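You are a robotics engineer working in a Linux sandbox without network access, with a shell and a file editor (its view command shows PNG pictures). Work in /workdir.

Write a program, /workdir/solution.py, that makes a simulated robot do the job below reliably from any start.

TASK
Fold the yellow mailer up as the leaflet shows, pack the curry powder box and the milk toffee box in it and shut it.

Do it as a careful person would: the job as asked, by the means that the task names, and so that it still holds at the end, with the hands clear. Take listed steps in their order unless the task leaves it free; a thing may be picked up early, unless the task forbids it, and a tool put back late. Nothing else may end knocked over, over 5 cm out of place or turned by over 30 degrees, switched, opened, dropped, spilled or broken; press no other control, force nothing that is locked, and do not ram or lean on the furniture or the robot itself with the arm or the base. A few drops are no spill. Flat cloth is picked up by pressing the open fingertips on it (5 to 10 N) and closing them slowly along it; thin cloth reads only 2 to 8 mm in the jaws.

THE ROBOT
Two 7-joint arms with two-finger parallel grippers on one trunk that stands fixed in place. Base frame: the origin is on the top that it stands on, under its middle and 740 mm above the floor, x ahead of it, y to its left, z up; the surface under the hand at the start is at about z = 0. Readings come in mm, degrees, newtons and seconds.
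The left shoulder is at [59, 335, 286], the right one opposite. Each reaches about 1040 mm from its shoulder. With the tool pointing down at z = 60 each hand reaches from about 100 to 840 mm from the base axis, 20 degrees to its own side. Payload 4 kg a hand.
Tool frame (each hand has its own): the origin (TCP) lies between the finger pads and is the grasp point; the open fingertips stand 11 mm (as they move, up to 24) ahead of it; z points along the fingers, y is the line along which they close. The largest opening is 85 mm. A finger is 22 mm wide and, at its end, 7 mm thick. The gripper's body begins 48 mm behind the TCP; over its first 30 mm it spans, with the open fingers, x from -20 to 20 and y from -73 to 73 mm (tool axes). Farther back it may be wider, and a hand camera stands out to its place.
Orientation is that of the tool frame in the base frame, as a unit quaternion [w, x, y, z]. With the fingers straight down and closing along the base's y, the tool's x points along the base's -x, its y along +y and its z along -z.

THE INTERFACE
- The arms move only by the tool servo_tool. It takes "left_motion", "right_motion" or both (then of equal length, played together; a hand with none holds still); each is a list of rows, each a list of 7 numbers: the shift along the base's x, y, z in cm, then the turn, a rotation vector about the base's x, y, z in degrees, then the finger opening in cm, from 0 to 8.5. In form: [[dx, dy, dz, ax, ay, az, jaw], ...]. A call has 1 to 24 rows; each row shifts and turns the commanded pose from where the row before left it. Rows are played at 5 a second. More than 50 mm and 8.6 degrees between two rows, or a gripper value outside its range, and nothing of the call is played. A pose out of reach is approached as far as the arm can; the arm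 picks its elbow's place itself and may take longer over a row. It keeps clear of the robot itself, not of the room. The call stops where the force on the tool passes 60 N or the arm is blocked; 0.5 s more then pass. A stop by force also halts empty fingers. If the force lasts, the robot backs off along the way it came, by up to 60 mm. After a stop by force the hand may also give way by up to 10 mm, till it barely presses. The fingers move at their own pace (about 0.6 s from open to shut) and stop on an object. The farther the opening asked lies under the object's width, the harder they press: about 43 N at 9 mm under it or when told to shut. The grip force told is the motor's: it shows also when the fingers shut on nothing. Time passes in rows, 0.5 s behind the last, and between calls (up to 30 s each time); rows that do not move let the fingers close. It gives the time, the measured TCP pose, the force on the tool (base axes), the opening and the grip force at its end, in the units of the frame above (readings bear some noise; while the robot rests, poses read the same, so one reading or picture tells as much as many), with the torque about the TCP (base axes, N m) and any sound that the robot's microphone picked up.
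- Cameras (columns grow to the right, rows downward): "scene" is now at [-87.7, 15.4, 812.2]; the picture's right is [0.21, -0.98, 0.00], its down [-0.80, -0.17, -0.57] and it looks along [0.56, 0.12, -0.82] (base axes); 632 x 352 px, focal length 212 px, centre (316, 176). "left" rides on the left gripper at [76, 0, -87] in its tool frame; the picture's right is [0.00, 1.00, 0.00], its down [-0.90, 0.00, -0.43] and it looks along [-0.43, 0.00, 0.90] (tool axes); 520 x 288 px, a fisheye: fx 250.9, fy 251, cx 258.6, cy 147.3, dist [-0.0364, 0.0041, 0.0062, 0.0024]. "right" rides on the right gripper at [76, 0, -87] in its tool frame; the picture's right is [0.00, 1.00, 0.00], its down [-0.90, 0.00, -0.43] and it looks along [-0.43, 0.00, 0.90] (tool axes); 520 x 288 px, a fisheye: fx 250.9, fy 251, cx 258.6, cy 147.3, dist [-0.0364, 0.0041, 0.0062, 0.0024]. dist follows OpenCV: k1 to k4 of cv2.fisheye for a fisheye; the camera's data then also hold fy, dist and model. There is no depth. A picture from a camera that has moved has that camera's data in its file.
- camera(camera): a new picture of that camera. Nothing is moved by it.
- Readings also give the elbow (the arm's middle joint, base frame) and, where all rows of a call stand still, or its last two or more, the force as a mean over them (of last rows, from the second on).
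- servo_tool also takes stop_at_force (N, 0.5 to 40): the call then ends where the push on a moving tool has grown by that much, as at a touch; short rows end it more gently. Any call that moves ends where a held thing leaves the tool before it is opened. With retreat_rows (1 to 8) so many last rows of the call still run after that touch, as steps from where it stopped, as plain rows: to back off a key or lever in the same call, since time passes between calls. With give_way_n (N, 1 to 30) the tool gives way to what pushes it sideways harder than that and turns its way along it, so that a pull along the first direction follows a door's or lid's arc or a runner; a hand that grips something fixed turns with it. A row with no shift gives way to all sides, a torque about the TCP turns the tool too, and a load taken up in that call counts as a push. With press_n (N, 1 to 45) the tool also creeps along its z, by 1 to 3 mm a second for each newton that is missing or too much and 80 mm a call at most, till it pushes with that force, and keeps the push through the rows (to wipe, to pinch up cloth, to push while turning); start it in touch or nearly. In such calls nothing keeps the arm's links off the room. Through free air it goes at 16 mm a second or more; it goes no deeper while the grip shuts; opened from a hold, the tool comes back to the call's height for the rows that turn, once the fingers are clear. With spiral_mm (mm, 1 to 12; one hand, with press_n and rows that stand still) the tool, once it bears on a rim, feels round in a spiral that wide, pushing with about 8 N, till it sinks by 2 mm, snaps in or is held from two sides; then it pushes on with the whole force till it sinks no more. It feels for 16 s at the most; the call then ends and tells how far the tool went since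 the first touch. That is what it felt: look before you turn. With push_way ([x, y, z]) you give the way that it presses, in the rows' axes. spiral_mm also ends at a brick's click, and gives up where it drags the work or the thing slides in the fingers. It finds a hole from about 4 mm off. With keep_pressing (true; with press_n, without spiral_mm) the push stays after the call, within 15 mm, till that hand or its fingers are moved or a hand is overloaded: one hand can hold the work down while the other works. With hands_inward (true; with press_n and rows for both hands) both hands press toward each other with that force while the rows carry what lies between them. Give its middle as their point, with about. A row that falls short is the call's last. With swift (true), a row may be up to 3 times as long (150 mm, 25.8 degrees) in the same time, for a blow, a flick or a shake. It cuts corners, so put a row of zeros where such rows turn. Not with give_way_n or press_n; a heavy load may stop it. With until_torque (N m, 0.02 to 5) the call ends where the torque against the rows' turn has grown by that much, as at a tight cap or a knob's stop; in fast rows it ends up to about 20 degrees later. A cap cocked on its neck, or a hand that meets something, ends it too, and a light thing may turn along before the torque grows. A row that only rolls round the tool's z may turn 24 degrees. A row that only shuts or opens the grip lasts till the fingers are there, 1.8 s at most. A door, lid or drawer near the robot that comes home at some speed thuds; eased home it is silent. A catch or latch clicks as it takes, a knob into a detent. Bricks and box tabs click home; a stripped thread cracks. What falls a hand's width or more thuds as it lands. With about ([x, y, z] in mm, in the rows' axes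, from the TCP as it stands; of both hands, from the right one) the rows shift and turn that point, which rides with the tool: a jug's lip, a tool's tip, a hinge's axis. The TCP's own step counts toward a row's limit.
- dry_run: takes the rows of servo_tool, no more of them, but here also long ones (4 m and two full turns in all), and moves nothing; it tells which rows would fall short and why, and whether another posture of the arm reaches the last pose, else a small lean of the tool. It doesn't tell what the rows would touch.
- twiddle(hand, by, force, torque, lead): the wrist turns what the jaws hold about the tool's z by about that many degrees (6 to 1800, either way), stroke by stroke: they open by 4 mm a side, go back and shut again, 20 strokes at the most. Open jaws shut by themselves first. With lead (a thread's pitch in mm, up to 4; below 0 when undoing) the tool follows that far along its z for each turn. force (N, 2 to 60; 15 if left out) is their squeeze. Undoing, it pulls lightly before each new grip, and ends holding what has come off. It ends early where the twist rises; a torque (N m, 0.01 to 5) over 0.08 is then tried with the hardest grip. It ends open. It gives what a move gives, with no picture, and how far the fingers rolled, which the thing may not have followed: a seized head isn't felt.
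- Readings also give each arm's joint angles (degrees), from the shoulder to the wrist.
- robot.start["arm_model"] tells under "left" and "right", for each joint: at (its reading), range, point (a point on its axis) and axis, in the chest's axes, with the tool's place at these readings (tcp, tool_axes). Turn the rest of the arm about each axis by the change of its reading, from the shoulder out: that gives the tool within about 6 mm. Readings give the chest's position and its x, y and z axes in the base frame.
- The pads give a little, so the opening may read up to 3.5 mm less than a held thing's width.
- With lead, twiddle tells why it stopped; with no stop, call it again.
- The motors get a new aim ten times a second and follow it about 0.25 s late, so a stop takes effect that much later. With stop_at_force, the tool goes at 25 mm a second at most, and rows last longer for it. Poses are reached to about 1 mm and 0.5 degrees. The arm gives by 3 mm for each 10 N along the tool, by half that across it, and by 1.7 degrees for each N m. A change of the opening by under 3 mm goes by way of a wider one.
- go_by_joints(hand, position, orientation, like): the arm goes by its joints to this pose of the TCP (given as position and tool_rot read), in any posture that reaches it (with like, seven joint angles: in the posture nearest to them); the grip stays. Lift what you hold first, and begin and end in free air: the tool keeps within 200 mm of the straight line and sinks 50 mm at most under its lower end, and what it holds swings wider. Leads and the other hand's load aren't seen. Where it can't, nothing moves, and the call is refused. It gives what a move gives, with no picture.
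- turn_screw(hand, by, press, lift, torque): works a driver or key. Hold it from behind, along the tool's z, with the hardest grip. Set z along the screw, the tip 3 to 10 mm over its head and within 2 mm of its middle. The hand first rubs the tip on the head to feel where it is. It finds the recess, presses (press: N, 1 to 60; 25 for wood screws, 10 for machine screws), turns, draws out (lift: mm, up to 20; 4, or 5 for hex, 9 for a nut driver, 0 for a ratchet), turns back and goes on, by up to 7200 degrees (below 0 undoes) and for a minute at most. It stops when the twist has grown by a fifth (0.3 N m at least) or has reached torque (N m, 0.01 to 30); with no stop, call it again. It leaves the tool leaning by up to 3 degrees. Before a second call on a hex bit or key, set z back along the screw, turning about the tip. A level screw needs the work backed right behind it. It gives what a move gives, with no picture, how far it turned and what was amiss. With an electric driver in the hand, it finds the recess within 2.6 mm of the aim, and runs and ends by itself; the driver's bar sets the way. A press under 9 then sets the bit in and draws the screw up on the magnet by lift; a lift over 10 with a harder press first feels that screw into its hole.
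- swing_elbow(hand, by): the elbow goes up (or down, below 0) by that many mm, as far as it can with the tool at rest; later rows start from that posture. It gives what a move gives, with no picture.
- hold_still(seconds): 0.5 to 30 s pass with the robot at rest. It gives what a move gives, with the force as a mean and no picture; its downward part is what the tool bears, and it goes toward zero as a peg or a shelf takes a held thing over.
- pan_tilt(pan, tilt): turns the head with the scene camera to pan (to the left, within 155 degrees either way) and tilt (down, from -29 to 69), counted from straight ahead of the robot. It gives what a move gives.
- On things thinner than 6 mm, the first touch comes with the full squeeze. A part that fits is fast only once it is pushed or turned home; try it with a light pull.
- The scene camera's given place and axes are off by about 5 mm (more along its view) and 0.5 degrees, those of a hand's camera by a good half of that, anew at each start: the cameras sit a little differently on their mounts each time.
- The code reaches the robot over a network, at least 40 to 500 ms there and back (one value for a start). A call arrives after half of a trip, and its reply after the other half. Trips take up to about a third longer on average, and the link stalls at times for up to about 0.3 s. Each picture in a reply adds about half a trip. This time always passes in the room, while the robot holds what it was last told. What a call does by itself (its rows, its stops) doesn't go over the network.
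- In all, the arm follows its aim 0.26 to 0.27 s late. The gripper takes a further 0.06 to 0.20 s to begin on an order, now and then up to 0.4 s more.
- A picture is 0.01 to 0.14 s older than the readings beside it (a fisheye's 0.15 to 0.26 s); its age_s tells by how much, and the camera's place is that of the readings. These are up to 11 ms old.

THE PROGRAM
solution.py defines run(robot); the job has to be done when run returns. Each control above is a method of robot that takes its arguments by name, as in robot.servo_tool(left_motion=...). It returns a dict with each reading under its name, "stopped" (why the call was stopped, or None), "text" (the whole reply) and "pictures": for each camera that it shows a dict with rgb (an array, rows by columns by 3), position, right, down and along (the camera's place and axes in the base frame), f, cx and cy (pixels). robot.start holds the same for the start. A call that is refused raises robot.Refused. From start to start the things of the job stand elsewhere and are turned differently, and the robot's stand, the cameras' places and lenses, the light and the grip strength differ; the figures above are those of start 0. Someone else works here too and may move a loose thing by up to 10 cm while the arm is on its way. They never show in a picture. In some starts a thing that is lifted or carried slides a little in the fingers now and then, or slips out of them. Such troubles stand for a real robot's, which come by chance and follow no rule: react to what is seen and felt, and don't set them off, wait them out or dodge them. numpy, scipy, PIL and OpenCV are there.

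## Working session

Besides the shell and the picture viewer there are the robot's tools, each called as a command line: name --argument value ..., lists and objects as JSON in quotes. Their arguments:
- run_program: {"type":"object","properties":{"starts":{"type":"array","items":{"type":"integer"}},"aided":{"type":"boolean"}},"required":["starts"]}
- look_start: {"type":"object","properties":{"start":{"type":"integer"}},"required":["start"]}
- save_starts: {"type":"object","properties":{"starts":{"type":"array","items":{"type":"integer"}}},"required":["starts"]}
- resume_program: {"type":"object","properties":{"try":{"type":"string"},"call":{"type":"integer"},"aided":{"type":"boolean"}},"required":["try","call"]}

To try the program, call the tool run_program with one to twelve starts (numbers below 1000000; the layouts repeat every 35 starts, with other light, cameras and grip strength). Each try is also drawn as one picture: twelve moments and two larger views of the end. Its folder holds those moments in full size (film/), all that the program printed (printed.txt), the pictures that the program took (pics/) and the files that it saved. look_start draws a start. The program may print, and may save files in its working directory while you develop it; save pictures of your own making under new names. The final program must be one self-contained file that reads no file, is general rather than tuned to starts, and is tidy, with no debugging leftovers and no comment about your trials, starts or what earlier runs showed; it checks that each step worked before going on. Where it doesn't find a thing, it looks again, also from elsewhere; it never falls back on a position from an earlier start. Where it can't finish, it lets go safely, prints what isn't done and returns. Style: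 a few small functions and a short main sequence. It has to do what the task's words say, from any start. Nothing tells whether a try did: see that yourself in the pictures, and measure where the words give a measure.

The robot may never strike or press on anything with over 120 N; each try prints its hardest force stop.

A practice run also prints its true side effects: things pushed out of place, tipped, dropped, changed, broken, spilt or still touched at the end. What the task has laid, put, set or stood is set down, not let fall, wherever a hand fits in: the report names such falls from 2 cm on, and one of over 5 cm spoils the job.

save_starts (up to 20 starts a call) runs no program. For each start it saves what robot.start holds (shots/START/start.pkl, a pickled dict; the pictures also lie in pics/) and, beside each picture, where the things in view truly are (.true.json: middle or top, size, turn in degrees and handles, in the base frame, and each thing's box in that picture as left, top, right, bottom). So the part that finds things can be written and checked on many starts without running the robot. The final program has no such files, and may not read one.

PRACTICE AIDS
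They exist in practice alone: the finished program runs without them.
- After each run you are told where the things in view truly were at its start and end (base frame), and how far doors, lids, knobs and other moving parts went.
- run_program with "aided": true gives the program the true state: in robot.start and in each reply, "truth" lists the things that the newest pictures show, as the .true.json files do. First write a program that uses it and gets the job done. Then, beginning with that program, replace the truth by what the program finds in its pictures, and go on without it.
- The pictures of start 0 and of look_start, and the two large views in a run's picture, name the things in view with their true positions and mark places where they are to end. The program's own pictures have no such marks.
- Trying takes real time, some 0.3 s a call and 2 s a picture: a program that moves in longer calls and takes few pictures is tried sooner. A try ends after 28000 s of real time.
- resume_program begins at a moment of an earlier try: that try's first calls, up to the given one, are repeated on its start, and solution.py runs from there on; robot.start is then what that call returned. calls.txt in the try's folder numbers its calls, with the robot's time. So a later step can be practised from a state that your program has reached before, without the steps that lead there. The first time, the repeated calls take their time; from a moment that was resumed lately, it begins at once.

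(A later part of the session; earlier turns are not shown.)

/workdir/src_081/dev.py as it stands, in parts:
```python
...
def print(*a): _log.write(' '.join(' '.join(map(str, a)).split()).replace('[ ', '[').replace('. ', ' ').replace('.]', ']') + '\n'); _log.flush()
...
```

```bash
cd /workdir; cat src/p2_room.py src/p3_see.py
```

```text
# ---------------------------------------------------------------- pictures and the room

def project(picture, points):
    """Pixel positions of points; those behind the camera land far outside."""
    local = (points - picture['position']) @ np.array([picture['right'], picture['down'], picture['along']]).T
    aside = norm(local[..., :2]) + 1e-9
    angle = np.minimum(np.arctan2(aside, local[..., 2]), 1.5)
    if picture.get('model') == 'fisheye':
        radius = angle * np.polyval([*picture['dist'][::-1], 1], angle ** 2)
    else:
        radius = np.tan(angle)
    focal = vec(picture['f'], picture.get('fy', picture['f']))
    return local[..., :2] * (radius / aside)[..., None] * focal + (picture['cx'], picture['cy'])


def sample(image, pixels, outside=np.nan):
    """The image's values at these pixel positions."""
    if not pixels.size:
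        return np.zeros(pixels.shape[:-1] + image.shape[2:])
    rows = np.reshape(pixels, (-1, pixels.shape[-2], 2)).astype(np.float32)
    values = cv2.remap(image.astype(np.float32, copy=False), rows, None, cv2.INTER_LINEAR, borderValue=(outside,) * 4)
    return values.reshape(pixels.shape[:-1] + image.shape[2:])


def with_colours(picture, camera):
    """The picture with its yellowness and redness, which change little with the light; NaN outside the lens."""
    r, g, b = cv2.GaussianBlur(picture['rgb'].astype(np.float32), (0, 0), 0.7).transpose(2, 0, 1)
    rows, columns = np.indices(r.shape)
    dark = np.hypot(columns - picture['cx'], rows - picture['cy']) > (255 if 'dist' in picture else 999)
    blind = np.where(dark, np.nan, 0).astype(np.float32)
    given = np.array([picture[key] for key in ('position', 'right', 'down', 'along')], float)
    return dict(picture, **dict(zip(('position', 'right', 'down', 'along'), given)), given=given, camera=camera,
                weight=3 if camera == 'scene' else 1, bright=r + g + b + blind, chroma=g - b + blind,
                yellow=(g - b) / (g + b + 10) + blind, red=(r - g) / (r + g + 10) + blind)


CELL = 10
CORNER = vec(-400, -900, 0)
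GROUND = CORNER + CELL * np.stack([*np.indices((146, 181)), np.zeros((146, 181))], -1)
TALL = 290  # what is taken for the height of things whose top can't be told
POSTS = [(0, 0, 58, 60), (10, 0, 50, 160), (-45, 0, 62, 900), (60, 330, 56, 340), (60, -330, 56, 340)]
YELLOW = 0.36


def lookup(grid, points):
    """A ground grid's values at these points."""
    index = np.rint((points[..., :grid.ndim] - CORNER[:grid.ndim]) / CELL).astype(int)
    return grid[tuple(np.moveaxis(np.clip(index, 0, np.array(grid.shape) - 1), -1, 0))]


def bare_wood(picture, known, contrast=np.inf):
    """Pixels that show the table top or the card: those that join, in like colour, ground cells known to be such."""
    pixels = project(picture, GROUND)
    redness = sample(picture['red'], pixels)[known]
    if np.isfinite(redness).sum() < 150:
        return np.zeros(picture['red'].shape, bool)
    excess = picture['red'] - np.nanpercentile(redness, 65)
    calm = ndimage.gaussian_gradient_magnitude(np.log(picture['bright'] + 30), 0.8) < contrast
    labels, count = ndimage.label(ndimage.binary_opening(calm & (excess > -0.05) & (excess < 0.08), iterations=2))
    on_known = ndimage.map_coordinates(labels, pixels[known].T[::-1], order=0)
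    return (labels > 0) & (np.bincount(on_known, minlength=count + 1) > 15)[labels]


def map_room(pictures, own):
    """The table is the hull of the wood; a thing on it may reach up to where a picture sees wood through it.

    Shiny things mirror the wood and only show by their rims. Whatever is seen near the points own is the job's."""
    near = (GROUND[..., 0] > 70) & (norm(GROUND) < 280)
    seen = sum(sample(bare_wood(p, near), project(p, GROUND), 0) > 0.5 for p in pictures if p['camera'] == 'scene')
    labels = ndimage.label(ndimage.binary_opening(seen > 0, iterations=2))[0]
    known = labels == np.bincount(labels[near & (labels > 0)]).argmax()
    hull = cv2.convexHull(cv2.findNonZero(known.astype(np.uint8)))
    table = cv2.fillConvexPoly(np.zeros(known.shape, np.uint8), hull, 1) > 0
    heights = np.where(ndimage.binary_erosion(table, iterations=3), TALL, 0)
    for picture in pictures:
        wood, eye = bare_wood(picture, known, 0.06), picture['position']
        for z in range(0, int(min(TALL, eye[2] - 30)), CELL):
            points = GROUND[heights > z] + z * Z
            on_table = lookup(table, eye + (points - eye) * eye[2] / (eye[2] - z))
            through = on_table & (sample(wood, project(picture, points), 0) > 0.5)
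            heights[heights > z] = np.where(through, z, heights[heights > z])
    heights[cKDTree(own[:, :2]).query(GROUND[..., :2])[0] < 30] = 0
    return Room(table, ndimage.grey_opening(heights, 2))


class Room:
    """Distances to the table's edge, to the things on it and to the robot's posts."""

    def __init__(self, table, heights):
        self.table, self.heights = table, heights
        self.unreached = {hand: [] for hand in HANDS}  # where a wrist has failed to get
        self.inside = CELL * (ndimage.distance_transform_edt(table) - ndimage.distance_transform_edt(~table))
        things, everything = heights > 0, heights.copy()
        for x, y, radius, top in POSTS:
            off = norm(GROUND[..., :2] - (x, y))
            things &= off > radius + 18
            everything[off < radius] = np.maximum(everything[off < radius], top)
        self.from_things = CELL * (ndimage.distance_transform_edt(~things) - 0.5)
        solid = everything[..., None] > CELL * np.arange(75)
        self.from_all = CELL * (ndimage.distance_transform_edt(~solid) - ndimage.distance_transform_edt(solid) - 0.5)


# ---------------------------------------------------------------- seeing the mailer
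# A state is the mailer's place followed by the angles of its creases.

NAMES = list(PANELS)
SLOT = {name: 3 + i for i, name in enumerate(CREASES)}
CAMERAS = ('scene', *HANDS)
GOOD_SHARE = 0.68  # of the rim is found where the fit is right
REACHES = (14, 10, 7, 4, 3)  # how far from the model's rim the true one is looked for, round by round
MOUNT_DOUBT = np.repeat(vec(6, 0.6, 3.5, 0.35, 3.5, 0.35), 3)  # shift and turn of each camera on its mount
RIM, RIM_OUT = (np.concatenate([RIMS[name][i] for name in NAMES]) for i in (0, 1))
OWNER = np.concatenate([np.full(len(RIMS[name][0]), i) for i, name in enumerate(NAMES)])
FIRST = np.flatnonzero(np.diff(OWNER)) + 1
FOLD_RANGE = {'front': (0, 96), 'back': (0, 96), 'lid': (-12, 96), 'tuck': (-6, 96), 'front ear': (-48, 108),
              'back ear': (-30, 108), 'wing': (-24, 108), 'outer': (0, 90), 'top': (0, 90), 'inner': (0, 96)}
USUAL = [dict(zip((('outer', s), ('top', s), ('inner', s)), angles))
         for s in SIDES for angles in ((0, 0, 0), (42, 0, 18), (51, 30, 75), (60, 60, 25))]
USUAL += [{('outer', s): 90, ('top', s): 88, ('inner', s): 92, ('front ear', s): 90, ('back ear', s): 90} for s in SIDES]
USUAL += [dict(zip(('back', 'lid', 'tuck'), angles))
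          for angles in ((0, 0, 0), (0, 8, 0), (34, 16, 0), (77, 14, 0), (85, 50, 43), (90, 90, 88))]


def lineage(name):
    return [] if name is None else [name] + lineage(PANELS[name][0])


def panel_map():
    """Which panel each square mm of the flat blank belongs to."""
    owner = np.full((600, 600), -1, np.int16)
    for i, name in enumerate(NAMES):
        cv2.fillPoly(owner, [np.rint(vec(*PANELS[name][3])[:, ::-1] + 300).astype(np.int32)], i)
    return owner


PANEL_MAP = panel_map()
CARRIES = np.array([[crease in lineage(name) for crease in CREASES] for name in NAMES])
JOINED = np.array([[PANELS[a][0] == b or PANELS[b][0] == a for b in NAMES] + [False] for a in NAMES])


def panel_at(points):
    return PANEL_MAP[tuple(np.moveaxis(np.rint(points[..., :2] + 300).clip(0, 599).astype(int), -1, 0))]


CUT = ~JOINED[OWNER, panel_at(RIM + 1.6 * RIM_OUT)]


def frames_of(state):
    frames = panel_frames(dict(zip(CREASES, state[3:])), state)
    return (np.array([frames[name][i] for name in NAMES]) for i in (0, 1))


def mounted(picture, mounts):
    """The picture with its camera's place put right."""
    shift, tilt = mounts.reshape(3, 2, 3)[CAMERAS.index(picture['camera'])]
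    axes = picture['given'][1:]
    right, down, along = turn(tilt).T @ axes
    return dict(picture, position=picture['given'][0] + shift @ axes, right=right, down=down, along=along)


def with_robot(picture, balls):
    """The picture with a map of what speaks against card at each pixel; nothing does where the robot may hide it."""
    posts = [(x, y, z, radius) for x, y, radius, top in POSTS for z in range(30, min(top, 400), 40)]
    balls = np.r_[balls, posts]
    toward = balls[:, :3] - picture['position']
    size = (balls[:, 3] + 3) / norm(toward)
    across = unit(np.cross(toward, picture['right'] + 0.1))
    rings = heading(np.arange(0, 360, 30)) @ np.stack([across, unit(np.cross(toward, across))], 1)
    rings = project(picture, picture['position'] + unit(toward)[:, None] + rings * np.tan(np.arcsin(size.clip(0, 0.9)))[:, None, None])
    hidden = np.isnan(picture['yellow']).astype(np.uint8)
    for ring in rings[(size < 0.9) & (unit(toward) @ picture['along'] > 0.2)]:
        cv2.fillConvexPoly(hidden, np.rint(ring).astype(np.int32), 1)
    against = np.clip((YELLOW - np.nan_to_num(picture['yellow'])) / 0.08, -1, 1)
    return dict(picture, hidden=hidden, against=np.where(hidden, against.clip(max=0), against).astype(np.float32),
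                open_chroma=np.where(hidden & (against > 0), np.nan, picture['chroma']))


def card_depth(eye, points, R, shift):
    """How far behind each point the first card is that the line of sight meets; negative where the card hides it."""
    start, way = np.einsum('pji,pj->pi', R, eye - shift)[:, None], unit(points - eye) @ R
    distance = -start[..., 2] / (way[..., 2] + 1e-9)
    hit = (panel_at(start + distance[..., None] * way) == np.arange(len(R))[:, None]) & (distance > 0)
    return np.where(hit, distance, np.inf).min(0) - norm(points - eye)


def visible_rim(picture, R, shift):
    """The rim points at which the picture should show the yellow end, and the way out across the line of sight."""
    eye = picture['position']
    own_eye = np.einsum('pji,pj->pi', R, eye - shift)[OWNER]
    face = np.sign(own_eye[:, 2:]) * Z
    sight = unit(own_eye - RIM)
    out = unit(np.cross(np.cross(face, RIM_OUT), sight))
    points, out = (np.einsum('nij,nj->ni', R[OWNER], v) for v in (RIM + face, out))
    points += shift[OWNER]
    inside, outside = card_depth(eye, np.r_[points - 2 * out, points + 4 * out], R, shift).reshape(2, -1)
    against_room, dark_strip = np.isinf(outside) & (np.abs(sight[:, 2]) > 0.08), CUT & (dot(sight, RIM_OUT) > 0.3)
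    shown = (np.minimum(inside, outside) > -5) & (against_room | dark_strip)
    return np.flatnonzero(shown), points[shown], out[shown]


def find_edges(picture, points, out, reach):
    """Where, within reach of each point, the yellow ends: how far out, and how sharply; NaN if that can't be seen."""
    pixel = norm(points - picture['position']) / picture['f']
    count = int(2 * max(2, reach / np.median(pixel))) + 3
    steps = np.arange(-count, count + 1) / 2
    start = project(picture, points)
    pixels = start[:, None] + steps[:, None] * (project(picture, points + out * pixel[:, None]) - start)[:, None]
    chroma, against = sample(picture['open_chroma'], pixels), sample(picture['against'], pixels, 0)
    drop = (chroma[:, :-4] - chroma[:, 4:]) * (against[:, :-4] < 0.5)
    best = np.nan_to_num(drop[:, 1:-1] * (1 - 0.5 * (steps[3:-3] / steps[-3]) ** 2)).argmax(1) + 1
    before, peak, after = (drop[np.arange(len(best)), best + i] for i in (-1, 0, 1))
    offset = steps[2:-2][best] + np.clip((after - before) / (4 * np.maximum(1e-3, 2 * peak - before - after)), -0.5, 0.5)
    sharpness = peak / (np.abs(chroma[np.arange(len(best)), best]) + 15)
    return offset * pixel, np.where(np.isnan(chroma[:, count - 3:count + 4].sum(1) + offset), np.nan, sharpness)


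def misfit(pictures, state):
    """How badly a state fits: the area of card wrongly placed, less a reward for rims that are found."""
    R, shift = frames_of(state)
    outlines = np.einsum('nij,nj->ni', R[OWNER], RIM) + shift[OWNER]
    total = 0
    for picture in pictures:
        cover = np.zeros(picture['hidden'].shape, np.uint8)
        for outline in np.split(np.rint(project(picture, outlines).clip(-2000, 2000)).astype(np.int32), FIRST):
            cv2.fillPoly(cover, [outline], 1)
        total += cv2.mean(picture['against'], cover)[0] * cv2.countNonZero(cover) * picture['weight']
        if picture['camera'] != 'scene':
            _, points, out = visible_rim(picture, R, shift)
            offset, sharpness = find_edges(picture, points, out, 3)
            cells = project(picture, points + np.nan_to_num(offset)[:, None] * out) // 6 @ (1, 1000)
            total -= 200 * np.nansum(sharpness[np.unique(cells, return_index=True)[1]].clip(0.08, 0.28) - 0.18)
    return total


def rim_equations(picture, state, reach):
    """For the rim points in view: their panels, how far off they are, how sharp, and how the unknowns would move them."""
    R, shift = frames_of(state)
    index, points, out = visible_rim(picture, R, shift)
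    offset, sharpness = find_edges(picture, points, out, reach)
    hinges = np.einsum('pij,pj->pi', R[1:], [(*PANELS[name][1], 0) for name in CREASES]) + shift[1:]
    axes = np.einsum('pij,pj->pi', R[1:], [np.cross(PANELS[name][2], Z) for name in CREASES])
    moment = np.radians(np.cross(points, out))
    turning = moment @ np.r_[[Z], axes].T - out @ np.radians(np.cross(np.r_[[Z], axes], np.r_[shift[:1], hinges])).T
    turning[:, 1:] *= CARRIES[OWNER[index]]
    mounts = np.zeros((len(index), 3, 6))
    mounts[:, CAMERAS.index(picture['camera'])] = -np.c_[
        out @ picture['given'][1:].T, np.radians(np.cross(points - picture['position'], out)) @ picture['given'][1:].T]
    doubt = np.hypot(norm(points - picture['position']) / picture['f'], np.where(CUT[index], 1, 2))
    seen = ~np.isnan(sharpness)
    return [part[seen] for part in (OWNER[index], offset, sharpness, doubt, np.c_[out[:, :2], turning, mounts.reshape(-1, 18)])]


def settled(state):
    """Which creases can't move any more, being part of a locked side."""
    folds = dict(zip(CREASES, state[3:]))
    return np.array([name[0] in ('front ear', 'back ear', 'outer', 'top', 'inner') and locked(folds, name[1]) for name in CREASES])


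def refold(pictures, state, expected, creases):
    """Try these creases in their usual poses and at all angles, alone or with the next panel keeping its direction."""
    def cost(state):
        return misfit(pictures, state) + np.abs(state - expected)[3:].clip(max=30).sum() * 10

    def changed(change):
        return np.r_[state[:3], [change.get(name, angle) for name, angle in zip(CREASES, state[3:])]]

    state = min([state] + [changed(usual) for usual in USUAL if set(list(usual)[:3]) & set(creases)], key=cost)
    for name in creases:
        if settled(state)[CREASES.index(name)]:
            continue
        low, high = FOLD_RANGE[name if name in FOLD_RANGE else name[0]]
        follower = 'lid' if name == 'back' else ('inner', name[1]) if name[0] == 'outer' else None
        changes = [{name: angle} for angle in range(low, high + 1, 6)]
        if follower:
            changes += [{name: angle, follower: state[SLOT[follower]] + state[SLOT[name]] - angle}
                        for angle in state[SLOT[name]] + vec(-24, -16, -8, 8, 16, 24) if low <= angle <= high]
        state = min([state] + [changed(change) for change in changes], key=cost)
    return state


def search(pictures, state, radius):
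    """The state moved to the place, within radius, where the card covers the most yellow."""
    card = card_points(dict(zip(CREASES, state[3:])))[::3]
    low = GROUND[:, :, None] + CELL * np.arange(int(card[:, 2].max() / CELL) + 2)[:, None] * Z
    against = sum(sample(p['against'], project(p, low.reshape(len(low), -1, 3)), 0) for p in pictures).reshape(low.shape[:3])
    spots = GROUND[::2, ::2][(norm(GROUND[::2, ::2, :2] - state[:2]) < radius) & (against[::2, ::2].min(-1) < -0.5)]
    options = [state[:3]]
    for yaw in range(0, 360, 10) if len(spots) else ():
        cost = lookup(against.clip(-1, 1), spots[:, None] + placed((0, 0, yaw), card)).sum(-1)
        options.append(np.r_[spots[cost.argmin(), :2], state[2] + wrap(yaw - state[2])])

    def cost(place):
        return misfit(pictures, np.r_[place, state[3:]])

    def descend(place):
        for step in (12, 12, 6, 6, 3):
            for way in np.diag((1, 1, 0.4)) * step:
                place = min((place, place + way, place - way), key=cost)
        return place

    return np.r_[min(map(descend, sorted(options, key=cost)[:3]), key=cost), state[3:]]


def view_cost(folds, eyes):
    """How badly cameras at these points would see the mailer: panels edge-on, or an open lid from behind."""
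    cost = 0
    for name, (R, shift) in panel_frames(folds).items():
        facing = unit(eyes - R @ AREAS[name].mean(0) - shift) @ R[:, 2]
        cost += 300 * np.maximum(0, 0.2 - np.abs(facing))
        if name == 'lid' and folds['back'] + folds['lid'] < 125:
            cost += 200 * (facing < 0)
    return cost


class Eyes:
    """Fits the mailer's state to pictures, and learns on the way how the cameras sit on their mounts."""

    def __init__(self):
        self.mounts, self.certainty = np.zeros(18), np.diag(MOUNT_DOUBT ** -2)
        self.tried = set()  # the hands whose cameras have seen the mailer from several sides

    def refine(self, pictures, state, play, reaches):
        """Gauss-Newton on the rims, with the creases taken to be within play of where they are said to be."""
        prior, n = np.r_[state, self.mounts], len(state)
        guess, trust = prior.copy(), np.zeros((n + 18, n + 18))
        trust[:n, :n], trust[n:, n:] = np.diag(np.r_[20, 20, 10, np.where(settled(state), 0.1, play)] ** -2), self.certainty
        for reach in reaches:
            rows = [rim_equations(mounted(picture, guess[n:]), guess[:n], reach) for picture in pictures]
            panel, offset, sharpness, doubt, slopes = (np.concatenate(part) for part in zip(*rows))
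            change = np.zeros(n + 18)
            for _ in range(4):
                off = (offset - slopes @ change) / np.hypot(0.6 * doubt, reach / 4)
                weight = np.clip(sharpness / 0.12 - 1, 0, 1) / (1 + off ** 2) ** 2 / (doubt ** 2 + reach ** 2 / 8)
                information = trust + slopes.T * weight @ slopes
                change = np.linalg.solve(information, slopes.T @ (weight * offset) + trust @ (prior - guess))
            guess += change
        found = (sharpness > 0.16) & (np.abs(off) < 1.5)
        sharp = np.concatenate([np.full(len(row[0]), picture['camera'] != 'scene') for row, picture in zip(rows, pictures)])
        return Fit(guess[:n], guess[n:], np.linalg.inv(information),
                   *(np.bincount(panel[kind & sharp], minlength=len(NAMES)) for kind in (~found, found)))

    def fit(self, pictures, expected):
        """A thorough fit, which also finds creases that are far from what was expected."""
        fit = self.refine(pictures, expected, 6, REACHES)
        for _ in range(3):
            doubtful = [name for name, own, missed, found in zip(CREASES, CARRIES.T, fit.missed[1:], fit.found[1:])
                        if missed > 0.3 * found + 2 or found < 4 or fit.missed[own].sum() > 0.3 * fit.found[own].sum() + 2]
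            better = refold([mounted(picture, fit.mounts) for picture in pictures], fit.state, expected, doubtful)
            if np.array_equal(better, fit.state):
                break
            fit = self.refine(pictures, better, 6, (8, 5, 3, 3))
        return fit

    def find(self, pictures, expected, thorough):
        """The best fit; the mailer is searched for if it isn't seen where it was expected."""
        def fit_from(place):
            state = np.r_[place[:3], expected[3:]]
            return self.fit(pictures, state) if thorough else self.refine(pictures, state, 4, REACHES)

        near = self.refine(pictures, expected, 3, REACHES)
        fit = fit_from(near.state if near.share() > 0.5 else expected)
        if fit.share() < GOOD_SHARE:
            other = fit_from(search([mounted(picture, self.mounts) for picture in pictures], expected, 250))
            fit = other if other.share() > fit.share() + 0.05 else fit
        return fit

    def learn(self, fit):
        self.mounts = fit.mounts
        self.certainty = np.linalg.inv(fit.spread[-18:, -18:] + np.diag(MOUNT_DOUBT / 30) ** 2)


class Fit(namedtuple('Fit', 'state mounts spread missed found')):
    """A fitted state; missed and found count, by panel, the rim points that the hands' cameras should show."""

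    def share(self):
        return self.found.sum() / (self.found.sum() + self.missed.sum() + 10)


# ---------------------------------------------------------------- seeing the goods

BORDER = 8  # a good's top is a pale label in a border of its own colour


def label_pattern(good, points):
    """Weights for points in a good's frame that add up to 1 on its border and to -1 on its label."""
    depth = np.minimum(good.length / 2 - np.abs(points[..., 0]), good.width / 2 - np.abs(points[..., 1]))
    border, label = (depth > 1) & (depth < BORDER), depth >= BORDER
    return (border / border.sum() - label / label.sum()).astype(np.float32)


def locate_good(good, picture, near, radius):
    """How well the picture shows a good within radius of near, by colour and by brightness, and its place."""
    tint = np.clip((picture['red'] - good.tint[0]) / (good.tint[1] - good.tint[0]), 0, 1)
    cues = np.dstack([np.nan_to_num(tint), -np.log(np.nan_to_num(picture['bright'], nan=200) + 20)])

    def grid(size, step):
        return np.stack(np.meshgrid(*[np.arange(-(size // step), size // step + 1) * float(step)] * 2), -1)

    def seen(points):
        return sample(cues, project(picture, np.concatenate([points, np.full_like(points[..., :1], good.height)], -1)), 0)

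    def score(contrasts):
        return np.sqrt(np.clip(contrasts, 0, (1, 0.6)).prod(-1))

    area, patch = near[:2] + grid(radius, 3), grid(54, 3)
    top = seen(area)
    scores = np.array([score(cv2.filter2D(top, -1, label_pattern(good, spun(patch, -yaw)))) for yaw in range(0, 180, 10)])
    yaw, *spot = np.unravel_index(scores.argmax(), scores.shape)
    place, patch = np.r_[area[tuple(spot)], 10 * yaw], grid(48, 1.5).reshape(-1, 2)
    weights = label_pattern(good, patch)
    for step in (3, 2, 1, 1, 0.5):
        places = place + step * np.array([(0, 0, 0), *NEIGHBOURS])
        scores = score(weights @ seen(places[:, None, :2] + spun(patch, places[:, 2:])))
        place = places[scores.argmax()]
    return scores.max(), place
```

```bash
cd /workdir; cat src/dev.py; cat sm.sh lg.sh; cat v/sub.py; ls runs | tail -12
```

```text
# ================================================================ DEV ONLY
import pickle, sys, time, traceback, builtins
np.set_printoptions(precision=0, suppress=True, linewidth=200)
_log = open('log.txt', 'w')
def print(*a): _log.write(' '.join(' '.join(map(str, a)).split()).replace('[ ', '[').replace('. ', ' ').replace('.]', ']') + '\n'); _log.flush()
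TN = {'front wall': 'front', 'back wall': 'back', 'lid': 'lid', 'tuck flap': 'tuck'}
for _s, _w in ((1, 'right'), (-1, 'left')):
    TN.update({f'{_w} {a}': (b, _s) for a, b in (('front ear', 'front ear'), ('back ear', 'back ear'), ('outer wall', 'outer'), ('wall top', 'top'), ('inner wall', 'inner'), ('lid wing', 'wing'))})
def short(k): return {'front': 'F', 'back': 'B', 'lid': 'L', 'tuck': 'T'}[k] if isinstance(k, str) else ''.join(w[0] for w in k[0].split()) + '+-'[k[1] < 0]
class Spy:
    def __init__(s, r):
        s.r = r; s.start = r.start; s.n = 0; s.T = {}; s.shown = {}; s.job = None; s.seen = {}; s.note(r.start); s.lastm = None; s.pics = []; s.looked = {}
    def note(s, r):
        if 'truth' not in r: return
        s.seen = {t['name']: t for t in r.get('truth', [])}; s.T.update(s.seen)
    def tfolds(s, seen=None):
        return {TN[n[14:]]: t['now'] for n, t in (s.seen if seen is None else seen).items() if n[14:] in TN and n.startswith('yellow') and 'now' in t}
    def tplace(s, n='yellow mailer'):
        m = s.T[n]; return vec(*m['centre'][:2], m['yaw'])
    def __getattr__(s, name):
        f = getattr(s.r, name)
        if not callable(f) or name == 'Refused': return f
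        def call(**kw):
            try: r = f(**kw)
            except s.r.Refused as e: print('   refused', name, str(e)[:80]); raise
            s.n += 1; s.note(r)
            if name == 'dry_run' and 'short' in r['text']: print('   dry:', r['text'][:110])
            if name in ('camera', 'dry_run'): return r
            fr = sys._getframe(1); names = []
            while fr and len(names) < 8: names.append(fr.f_code.co_name); fr = fr.f_back
            names = [n for n in names if n not in ('move', 'shift', '<lambda>', 'call', 'swing', 'follow', 'go')]
            j = s.job; old = j.reading; j.reading = r
            o = f"{s.n} {names[0]}"
            for h in HANDS:
                if h + '_motion' in kw or kw.get('hand') == h:
                    H = j.hands[h]; jw = H.jaw; H.jaw = min(85, float(H.read('opening'))); p = H.pose(); H.jaw = jw
                    o += f" {h[0].upper()}{p[:3]}" + (f"{np.r_[p[3:5], wrap(p[5])]}" if names[0] == 'travel' else f" f{H.force()}") + (f" j{p[6]:.1f}" if .5 < p[6] < 84 else '')
            j.reading = old; ch = ''
            for k, v in s.tfolds().items():
                if abs(v - s.shown.get(k, 0)) > 2: s.shown[k] = v; ch += f' {short(k)}={v:.0f}'
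            m = s.seen.get('yellow mailer')
            if m:
                e = placed(inverse(j.place), vec(*m['centre'])); e = np.r_[e[:2], wrap(m['yaw'] - j.place[2]), m['tilt']]
                if s.lastm is None or np.abs(e - s.lastm).max() > 1.6: ch += f' m{e}'; s.lastm = e
            if ch or names[0] not in ('travel', 'park', 'grip', 'pry', 'lift_lid', 'press', 'raise_elbow') or VERBOSE or 'stopped in' in r['text'] and 'limit' in r['text']: print(o, '|' + ch)
            for l in r['text'].split('\n'):
                if l.strip() and not l.startswith(('time:', 'left_', 'right_', 'chest', 'head pan', 'left joints', 'right joints', 'stops so far', 'hardest')) and 'as much as was asked' not in l and 'touch' not in l[:40] and 'left the tool' not in l and name != 'swing_elbow': print('   >>', l[:150])
            return r
        return call
VERBOSE, STOP, FAILS = False, 99, 2
def pack_pic(p): return {k: v for k, v in dict(p, rgb=cv2.imencode('.png', p['rgb'])[1], **dict(zip(('position', 'right', 'down', 'along'), p['given']))).items() if k not in ('red', 'yellow', 'bright', 'chroma', 'open_chroma', 'hidden', 'against')}
_picture, _look, _find, _survey, _learn = Job.picture, Job.look, Job.find_good, Job.survey, Eyes.learn
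def picture(job, camera):
    p = _picture(job, camera); spy = job.robot; spy.looked.update(spy.seen)
    spy.pics.append(dict(pack_pic(p), balls={h: H.balls() for h, H in job.hands.items()}, poses={h: H.measured() for h, H in job.hands.items()})); return p
def learn(eyes, fit): eyes.last = fit; _learn(eyes, fit)
def look(job, hand):
    spy = job.robot; spy.pics, spy.looked = [], {}; before = dict(place=job.place, folds=dict(job.folds)); t = time.process_time(); aided = 'yellow mailer' in spy.T
    try: out = _look(job, hand)
    finally: pickle.dump(dict(before, pics=spy.pics, tplace=spy.tplace() if aided else job.place, tfolds=spy.tfolds(spy.looked) if aided else job.folds, tilt=spy.T['yellow mailer']['tilt'] if aided else 0), open(f'look{spy.n:04d}.pkl', 'wb'))
    tf = spy.tfolds(spy.looked); e = placed(inverse(job.place), spy.tplace() * (1, 1, 0)) + (0, 0, wrap(spy.tplace()[2] - job.place[2])) if aided else ORIGIN; spy.lastm = np.r_[e, 0]
    wrong = ' '.join(f'!{short(k)}={v:.0f}' for (k, u), fixed in zip(job.folds.items(), settled(job.eyes.last.state)) for v in [tf.get(k, u)] if abs(v - u) > (5 if isinstance(k, str) else 15 if fixed else 10))
    print(spy.n, 'LOOK', job.place, ' '.join(f'{short(k)}={v:.0f}' for k, v in job.folds.items() if abs(v) > 5), '| v%d s%.2f %ds e(%.1f,%.1f,%.1f)' % (sum(p['camera'] != 'scene' for p in spy.pics), job.eyes.last.share(), time.process_time() - t, *e), wrong, '!PLACE' * int(norm(e[:2]) > 3 or abs(e[2]) > 1.5))
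    return out
def find_good(job, good, hand):
    spy = job.robot; spy.pics = []; d = _find(job, good, hand); t = spy.tplace(good.name) if good.name in spy.T else job.goods[good]
    pickle.dump(dict(pics={hand.name: spy.pics[0]}, good=good.name, tplace=t), open(f'good{spy.n:03d}.pkl', 'wb'))
    print(spy.n, 'GOOD', good.name[:5], job.goods[good], 'M', placed(inverse(job.place), job.goods[good])[:2], 'moved %.0f' % d, 'e(%.1f,%.1f)' % tuple(placed(inverse(t), job.goods[good])[:2])); return d
def survey(job):
    _survey(job); print('SURVEY', job.place, *job.goods.values(), *[job.robot.tplace(g.name) for g in GOODS if g.name in job.robot.T])
Job.picture, Job.look, Job.find_good, Job.survey, Eyes.learn = picture, look, find_good, survey, learn
_settle = Job.settle
def settle(job, step, failed_at):
    if len(failed_at) >= FAILS or step.name == STOP: raise SystemExit
    save(job); t = time.process_time(); out = _settle(job, step, failed_at); save(job)
    print(f'{job.robot.n} AT', step.name.split()[0][:4], step.name.split()[-1], job.place, out[0] if not isinstance(out[0], Good) else '', out[1].name, *[w[0][3:6] for w in out[2]], f't={job.reading["time"]:.0f} cpu={time.process_time()-t:.0f}'); return out
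def save(job):
    pickle.dump(dict(n=job.robot.n, place=job.place, folds=job.folds, goods={g.name: p for g, p in job.goods.items()}, room=(job.room.table, job.room.heights), jaws={h: H.jaw for h, H in job.hands.items()}, T=job.robot.T, mounts=(job.eyes.mounts, job.eyes.certainty, job.eyes.tried)), open(f'state{job.robot.n:03d}.pkl', 'wb'))
Job.settle = settle
_init, _run = Job.__init__, run
def init(job, robot):
    _init(job, robot); robot.job = job
    if RESUME:
        S = pickle.load(open(RESUME, 'rb')); robot.n = S['n']; robot.T = {**S['T'], **robot.T}
        job.place, job.folds, job.room = S['place'], S['folds'], Room(*S['room']); job.goods = {g: S['goods'][g.name] for g in GOODS if g.name in S['goods']}; robot.shown = dict(job.folds); job.packed = len(job.goods) < 2
        if S['mounts'] is not None: job.eyes.mounts, job.eyes.certainty, job.eyes.tried = S['mounts']
        for h, H in job.hands.items(): H.jaw = S['jaws'][h]
        job.survey = lambda: None
Job.__init__ = init
def run(robot):
    try: _run(Spy(robot))
    except SystemExit: pass
    except Exception: _log.write(traceback.format_exc()); _log.flush()
    print('END cpu', round(time.process_time()))
# summary of a log
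grep -E "^===|AT |^[a-zA-Z]|>>|dry:" runs/$1/log.txt | cut -c1-${2:-150}
# lg.sh run from to [width]
awk -v a=$2 -v b=$3 '{n=$1+0; if(n>0) c=n; if(c>=a && c<=b) print}' runs/$1/log.txt | grep -v " pry " | cut -c1-${4:-120}
def sub(f,a,b,n=1):
    f='/workdir/src/'+f; s=open(f).read(); assert s.count(a)>=1,(f,a); open(f,'w').write(s.replace(a,b,n))
080_start22
080_start31
080_start32
080_start5
080_start7
081_start0
081_start1
081_start12
081_start24
081_start25
081_start3
081_start4
```

```bash
cd /workdir; ./sm.sh 081_start3 130; ./lg.sh 081_start3 1020 1400 130 | tail -90
```

```text
SURVEY [537 421 -175] [844 399 150] [278 202 162] [851 400 -31] [282 203 -18]
79 AT fold wall [502 437 -192] -1 left [20 30 45] [0 0 -90] [-20 -20 180] t=184 cpu=25
157 AT lift lid [504 360 -312] -1 left [-10 -10 -90] [0 0 90] [0 25 0] t=327 cpu=9
234 AT fold wall [507 362 -312] -1 left [-20 20 135] [0 25 0] t=452 cpu=4
276 AT fold ear [557 356 -310] ('back ear', 1) left [-20 0 225] [28 -6 325] t=542 cpu=0
333 AT fold ear [439 359 -310] ('front ear', 1) left [-20 0 135] [0 -25 270] t=693 cpu=10
415 AT fold ear [359 400 -294] ('front ear', -1) right [10 10 0] [-5 -25 -90] t=868 cpu=9
471 AT fold ear [361 400 -295] ('back ear', -1) right [20 0 0] [-33 -6 -145] t=975 cpu=0
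513 AT rais side [361 401 -294] 1 left [-10 10 270] [0 0 0] [25 0 270] t=1070 cpu=0
589 AT lock side [323 385 -264] 1 left [0 -3 270] [25 -6 270] [0 -20 270] [0 -3 270] t=1216 cpu=8
>> heard: click
656 AT rais side [351 266 -156] -1 left [10 0 0] [0 0 180] [-25 0 -90] t=1359 cpu=14
721 AT lock side [353 267 -155] -1 left [20 0 0] [-25 -6 -90] [0 -20 -90] t=1471 cpu=0
>> heard: click
789 AT pack packing [354 268 -154] left [0 0 270] [0 0 270] t=1600 cpu=1
823 AT pack packing [352 267 -154] right [0 0 270] t=1661 cpu=0
878 AT bend wing [372 266 -139] -1 left [25 0 0] [7 19 150] t=1775 cpu=7
943 AT bend wing [411 245 -5] 1 left [-15 0 180] [-7 19 30] t=1938 cpu=11
998 AT bend flap [412 244 11] 1 left [-15 0 180] [15 5 -1] t=2083 cpu=8
1059 AT shut lid [532 304 56] 1 left [-30 30 90] [0 53 0] [0 0 0] t=2229 cpu=8
END cpu 253
1020 grip L[-1 61 179] f[0 0 0] j29.8 | T=43
1021 bend_tuck L[12 28 215] f[-0 0 -0] j29.8 |
1023 let_go R[-46 -51 48] f[1 -1 0] j28.1 |
1024 let_go R[-45 -51 84] f[1 -0 0] j28.1 |
1041 LOOK [412 244 11] F=89 B=83 T=42 fe+=90 be+=90 w+=92 o+=89 t+=82 i+=97 fe-=90 be-=90 w-=90 o-=89 t-=82 i-=97 | v2 s0.85 4s e(
1046 pinch_front L[-1 -52 30] f[0 1 0] j2.8 |
1047 slide L[166 1 30] f[-0 0 2] j2.8 | m[130 37 45 0]
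1049 slide L[1 -52 84] f[1 -1 -1] j50.1 | m[1 -0 0 0]
1059 LOOK [532 304 56] F=90 B=83 T=42 fe+=90 be+=90 w+=93 o+=89 t+=82 i+=97 fe-=90 be-=90 w-=90 o-=89 t-=82 i-=97 | v2 s0.85 1s e(
1059 AT shut lid [532 304 56] 1 left [-30 30 90] [0 53 0] [0 0 0] t=2229 cpu=8
1070 shut_lid R[0 64 14] f[-0 0 0] |
1075 LOOK [533 304 56] F=90 B=83 T=43 fe+=90 be+=90 w+=92 o+=89 t+=82 i+=97 fe-=90 be-=90 w-=90 o-=89 t-=82 i-=97 | v1 s0.80 0s e(
1080 shut_lid L[-0 -13 106] f[-1 -5 4] j46.6 | B=91 T=100 L=51 m[1 3 0 1]
1081 shut_lid L[1 -17 70] f[-1 -1 6] j59.5 | L=78
1082 touch L[0 -18 64] f[-0 -2 -0] j60.2 | L=87 T=93
1084 shut_lid L[-0 -16 84] f[-1 -0 0] j59.5 | m[1 -8 0 0]
1088 touch L[-0 -25 61] f[-0 -0 1] | L=91 T=88
1089 grip L[-0 -25 61] f[-1 -1 0] | t+=86
1090 shut_lid L[-0 -23 91] f[-0 1 -0] |
1091 let_go R[-1 65 19] f[0 1 0] |
1092 let_go R[-0 65 83] f[-1 0 -1] |
1110 LOOK [539 300 56] F=91 B=91 L=89 T=88 fe+=90 be+=90 w+=92 o+=89 t+=82 i+=97 fe-=90 be-=90 w-=90 o-=89 t-=82 i-=97 | v2 s0.83 
END cpu 253
```

```bash
cd /workdir; for s in 0 1 4 12 24 25; do echo "=== $s"; grep -E " fold_ear| AT fold ear" runs/081_start$s/log.txt | grep -E "AT|fe.=|be.=|m\[" | cut -c1-125; done
```

```text
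=== 0
=== 1
314 AT fold ear [239 164 366] ('back ear', 1) left [-20 -10 225] [28 -6 325] t=681 cpu=11
330 fold_ear L[56 48 25] f[-0 1 1] | be+=-21
371 AT fold ear [260 184 441] ('front ear', 1) left [-20 0 225] [10 -25 270] t=806 cpu=10
388 fold_ear L[60 -36 27] f[2 1 0] | fe+=127 F=88 be-=-17 m[-18 -3 -6 0]
389 fold_ear L[59 -17 26] f[1 -0 0] | fe+=114
390 fold_ear L[70 -15 82] f[0 0 0] | F=84 fe+=64
406 AT fold ear [262 168 435] ('back ear', 1) left [-20 0 225] [33 -6 325] t=874 cpu=1
426 fold_ear L[57 48 24] f[1 -0 1] | be+=-9 B=57 be-=-9
462 AT fold ear [259 67 438] ('front ear', -1) right [10 0 45] [-10 -25 -90] t=984 cpu=10
479 fold_ear R[-58 -35 27] f[-0 0 -1] | fe-=164 F=79
480 fold_ear R[-59 -16 26] f[-1 -1 1] | fe-=139
481 fold_ear R[-67 -16 82] f[-0 -0 0] | fe-=84
519 AT fold ear [259 186 438] ('back ear', 1) left [-20 0 225] [33 -6 325] t=1116 cpu=10
540 fold_ear L[57 48 26] f[-0 -2 -0] | be+=170
541 fold_ear L[57 32 25] f[0 1 0] | be+=150
542 fold_ear L[68 32 80] f[1 1 0] | be+=88
680 AT fold ear [260 -151 469] ('back ear', -1) right [20 10 0] [-33 -6 -145] t=1450 cpu=9
696 fold_ear R[-58 47 25] f[-2 -1 1] | be-=165 B=58
697 fold_ear R[-57 32 24] f[1 -1 0] | be-=148
698 fold_ear R[-66 33 79] f[0 -1 -0] | be-=85
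=== 4
306 AT fold ear [377 404 -118] ('back ear', -1) left [20 0 -45] [-28 -6 -145] t=745 cpu=20
329 fold_ear L[-58 47 23] f[-0 -2 0] | be-=172 B=59
330 fold_ear L[-58 32 24] f[0 0 -0] | be-=152
331 fold_ear L[-68 32 81] f[-0 0 -1] | be-=94 B=64
349 AT fold ear [377 406 -118] ('front ear', -1) left [20 20 -90] [0 -25 -90] t=851 cpu=0
371 fold_ear L[-61 -35 28] f[-1 1 -0] | fe-=146 F=81 B=67 be+=-9 m[12 1 3 0]
372 fold_ear L[-59 -17 26] f[-0 -0 -1] | fe-=127
373 fold_ear L[-69 -17 83] f[0 1 -0] | fe-=76
408 AT fold ear [377 394 -85] ('front ear', 1) right [-10 10 180] [5 -25 270] t=998 cpu=8
446 fold_ear R[59 -36 27] f[-0 0 0] | fe+=165 F=78
447 fold_ear R[60 -16 26] f[-0 0 1] | fe+=137
448 fold_ear R[69 -16 83] f[0 -1 0] | fe+=87
486 AT fold ear [398 294 20] ('back ear', 1) left [-20 0 180] [28 -6 325] t=1193 cpu=7
506 fold_ear L[57 49 23] f[-1 1 0] | be+=-8 B=57
559 AT fold ear [360 255 21] ('back ear', 1) left [-10 0 180] [38 -6 325] t=1364 cpu=11
579 fold_ear L[57 48 25] f[1 -2 1] | be+=159 B=61
580 fold_ear L[57 33 26] f[1 -0 0] | be+=141
581 fold_ear L[67 34 79] f[0 -0 1] | be+=82
=== 12
251 AT fold ear [435 413 -312] ('back ear', 1) left [-30 0 315] [33 -6 325] t=536 cpu=3
271 fold_ear L[62 38 35] f[5 -13 17] j5.0 | be+=119 B=92 be-=-10 L=2 m[3 18 12 0]
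273 fold_ear L[69 38 73] f[3 4 -11] j4.3 | be+=103 F=89 o-=8 fe-=-45 B=68 be-=-5 L=9 m[7 10 7 8]
291 AT fold ear [431 423 -304] ('front ear', 1) left [-30 0 135] [0 -25 270] t=622 cpu=0
312 fold_ear L[81 -27 30] f[1 -0 2] | fe+=114 F=81 m[-9 2 0 0]
349 AT fold ear [385 382 -290] ('front ear', -1) right [10 10 0] [-5 -25 -90] t=748 cpu=7
387 fold_ear R[-60 -37 27] f[-1 0 0] | fe-=164 F=78
388 fold_ear R[-60 -16 27] f[-1 -0 0] | fe-=137
389 fold_ear R[-71 -16 82] f[-0 -1 -1] | fe-=85
405 AT fold ear [386 382 -290] ('back ear', -1) right [20 0 0] [-33 -6 -145] t=873 cpu=0
429 fold_ear R[-53 45 38] f[-0 -0 0] | be-=157 B=62
430 fold_ear R[-52 29 40] f[-0 -0 0] | be-=140
431 fold_ear R[-67 33 80] f[1 1 0] | be-=80
591 AT fold ear [299 390 -255] ('back ear', 1) left [-20 0 225] [28 -6 325] t=1303 cpu=3
612 fold_ear L[58 48 25] f[1 -1 1] | be+=172 B=64 be-=75
613 fold_ear L[58 33 25] f[0 -0 0] | be+=152
614 fold_ear L[66 35 82] f[-0 0 0] | be+=92
=== 24
408 AT fold ear [274 351 267] ('back ear', 1) right [-20 0 225] [33 -6 325] t=1003 cpu=7
427 fold_ear R[57 48 25] f[-1 -1 1] | be+=171 B=64
428 fold_ear R[58 33 25] f[2 0 0] | be+=150
429 fold_ear R[69 33 79] f[-0 -1 -1] | be+=90
466 AT fold ear [236 212 192] ('front ear', -1) left [10 10 0] [-5 -25 -90] t=1166 cpu=11
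482 fold_ear L[-61 -37 26] f[-1 2 -1] | fe-=171 F=81 m[5 -1 -3 0]
483 fold_ear L[-60 -16 27] f[-0 0 0] | fe-=138
484 fold_ear L[-70 -17 82] f[0 0 0] | fe-=89
524 AT fold ear [235 67 112] ('front ear', 1) left [-20 0 180] [0 -25 270] t=1307 cpu=8
541 fold_ear L[59 -35 27] f[1 1 0] | fe+=165 F=79
542 fold_ear L[59 -16 27] f[0 1 1] | fe+=141
543 fold_ear L[69 -16 82] f[0 0 -0] | fe+=86
=== 25
317 AT fold ear [530 380 58] ('back ear', 1) left [-20 0 225] [33 -6 325] t=790 cpu=1
339 fold_ear L[58 49 25] f[-0 -1 -1] | be+=172 B=62
340 fold_ear L[58 33 26] f[0 -0 0] | be+=150
341 fold_ear L[66 33 81] f[1 0 0] | be+=90
376 AT fold ear [431 381 58] ('front ear', 1) left [-20 0 135] [0 -25 270] t=917 cpu=9
396 fold_ear L[59 -35 27] f[0 1 -0] | fe+=164 F=80
397 fold_ear L[59 -17 29] f[1 0 0] | fe+=140
398 fold_ear L[69 -16 82] f[0 1 -0] | fe+=84
433 AT fold ear [351 386 73] ('front ear', -1) right [10 10 0] [-5 -25 -90] t=1036 cpu=11
471 fold_ear R[-60 -37 27] f[1 1 -0] | fe-=164 F=78
472 fold_ear R[-60 -16 26] f[-0 -0 -0] | fe-=138
473 fold_ear R[-69 -16 82] f[-0 0 -0] | fe-=85
511 AT fold ear [290 386 73] ('back ear', -1) right [20 10 0] [-28 -6 -145] t=1214 cpu=8
529 fold_ear R[-56 49 25] f[0 -0 0] | be-=172 B=63
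530 fold_ear R[-57 33 25] f[1 -1 1] | be-=151
531 fold_ear R[-68 34 79] f[-0 -0 0] | be-=90
```

```bash
cd /workdir; ls runs/081_start12 | grep -v pkl; ls runs/081_start12/film; ./lg.sh 081_start12 405 435 150; grep -n "^42[0-9]\|^43[0-2]" runs/081_start12/calls.txt | cut -c1-200 | head -20; cat v/room.py
```

```text
calls.txt
film
film.png
log.txt
pics
printed.txt
solution.py
00_0s.png
01_184s.png
02_430s.png
03_835s.png
04_1084s.png
05_1558s.png
06_1791s.png
07_2167s.png
08_2360s.png
09_2660s.png
10_2825s.png
11_2939s.png
405 LOOK [386 382 -290] F=79 B=69 L=8 fe+=78 be+=65 fe-=83 be-=-10 | v2 s0.71 9s e(0.4,-0.4,-0.3)
405 AT fold ear [386 382 -290] ('back ear', -1) right [20 0 0] [-33 -6 -145] t=873 cpu=0
414 touch L[35 -8 7] f[1 -0 2] |
422 LOOK [386 382 -290] F=79 B=69 L=8 fe+=78 be+=65 fe-=84 be-=-10 | v1 s0.83 0s e(0.3,-0.6,-0.3)
429 fold_ear R[-53 45 38] f[-0 -0 0] | be-=157 B=62
>> the right upper arm leant on something, up to 44 N
430 fold_ear R[-52 29 40] f[-0 -0 0] | be-=140
>> the right upper arm leant on something, up to 50 N
431 fold_ear R[-67 33 80] f[1 1 0] | be-=80
>> the right upper arm leant on something, up to 50 N
432 let_go L[35 -8 6] f[1 3 14] |
433 let_go L[34 -8 77] f[-0 -1 0] |
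420:420 915.9 s go_by_joints
421:421 916.1 s camera
422:422 916.4 s camera
423:423 922.4 s go_by_joints
424:424 925.7 s go_by_joints
425:425 928.8 s go_by_joints
426:426 930.3 s servo_tool
427:427 933.5 s go_by_joints
428:428 936.9 s go_by_joints
429:429 941.8 s servo_tool
430:430 942.8 s servo_tool
431:431 944.0 s servo_tool
432:432 944.9 s servo_tool
from ev import *
def roomim(run,i=-1):
    fs=sorted(glob.glob(f'../runs/{run}/state*'),key=lambda f:int(f.split('state')[1][:-4])); S=pickle.load(open(fs[i],'rb')); table,h=S['room']
    im=np.zeros(h.shape+(3,),np.uint8); im[table]=(90,120,150); im[h>0]=np.c_[60+h[h>0]*.6,0*h[h>0],255-h[h>0]*.8]
    k=4; im=cv2.resize(im,None,fx=k,fy=k,interpolation=cv2.INTER_NEAREST)
    def px(p): return (int((p[1]-CORNER[1])/CELL*k+k/2),int((p[0]-CORNER[0])/CELL*k+k/2))
    for q in placed(S['place'],card_rim(S['folds'])): cv2.circle(im,px(q),1,(0,255,255),-1)
    for g,p in S['goods'].items(): cv2.circle(im,px(p),14,(0,255,0),2)
    for n,t in S['T'].items():
        if 'mailer' not in n and 'centre' in t: cv2.circle(im,px(t['centre']),3,(255,255,255),-1)
    return im[::-1,::-1],S
if __name__=='__main__':
    im,S=roomim(sys.argv[1]); print({n:t['centre'] for n,t in S['T'].items() if 'mailer' not in n and t['centre'][1]>300})
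    f=cv2.imread(f'../runs/{sys.argv[1]}/film.png'); ps=sorted(glob.glob(f'../runs/{sys.argv[1]}/pics/*scene.png')); a=np.vstack([cv2.imread(p) for p in (ps[3],ps[-2])])
    cv2.imwrite('a.png',np.hstack([np.vstack([im,np.zeros((704-im.shape[0],im.shape[1],3),np.uint8)]),a]))
```

```bash
cd /workdir/v; python - <<'E'
import cv2, numpy as np
a=cv2.imread('../runs/081_start12/film/03_835s.png'); b=cv2.imread('../runs/081_start12/film/04_1084s.png'); print(a.shape)
cv2.imwrite('a.png',np.hstack([a,b]))
E
```

```text
(400, 640, 3)
```

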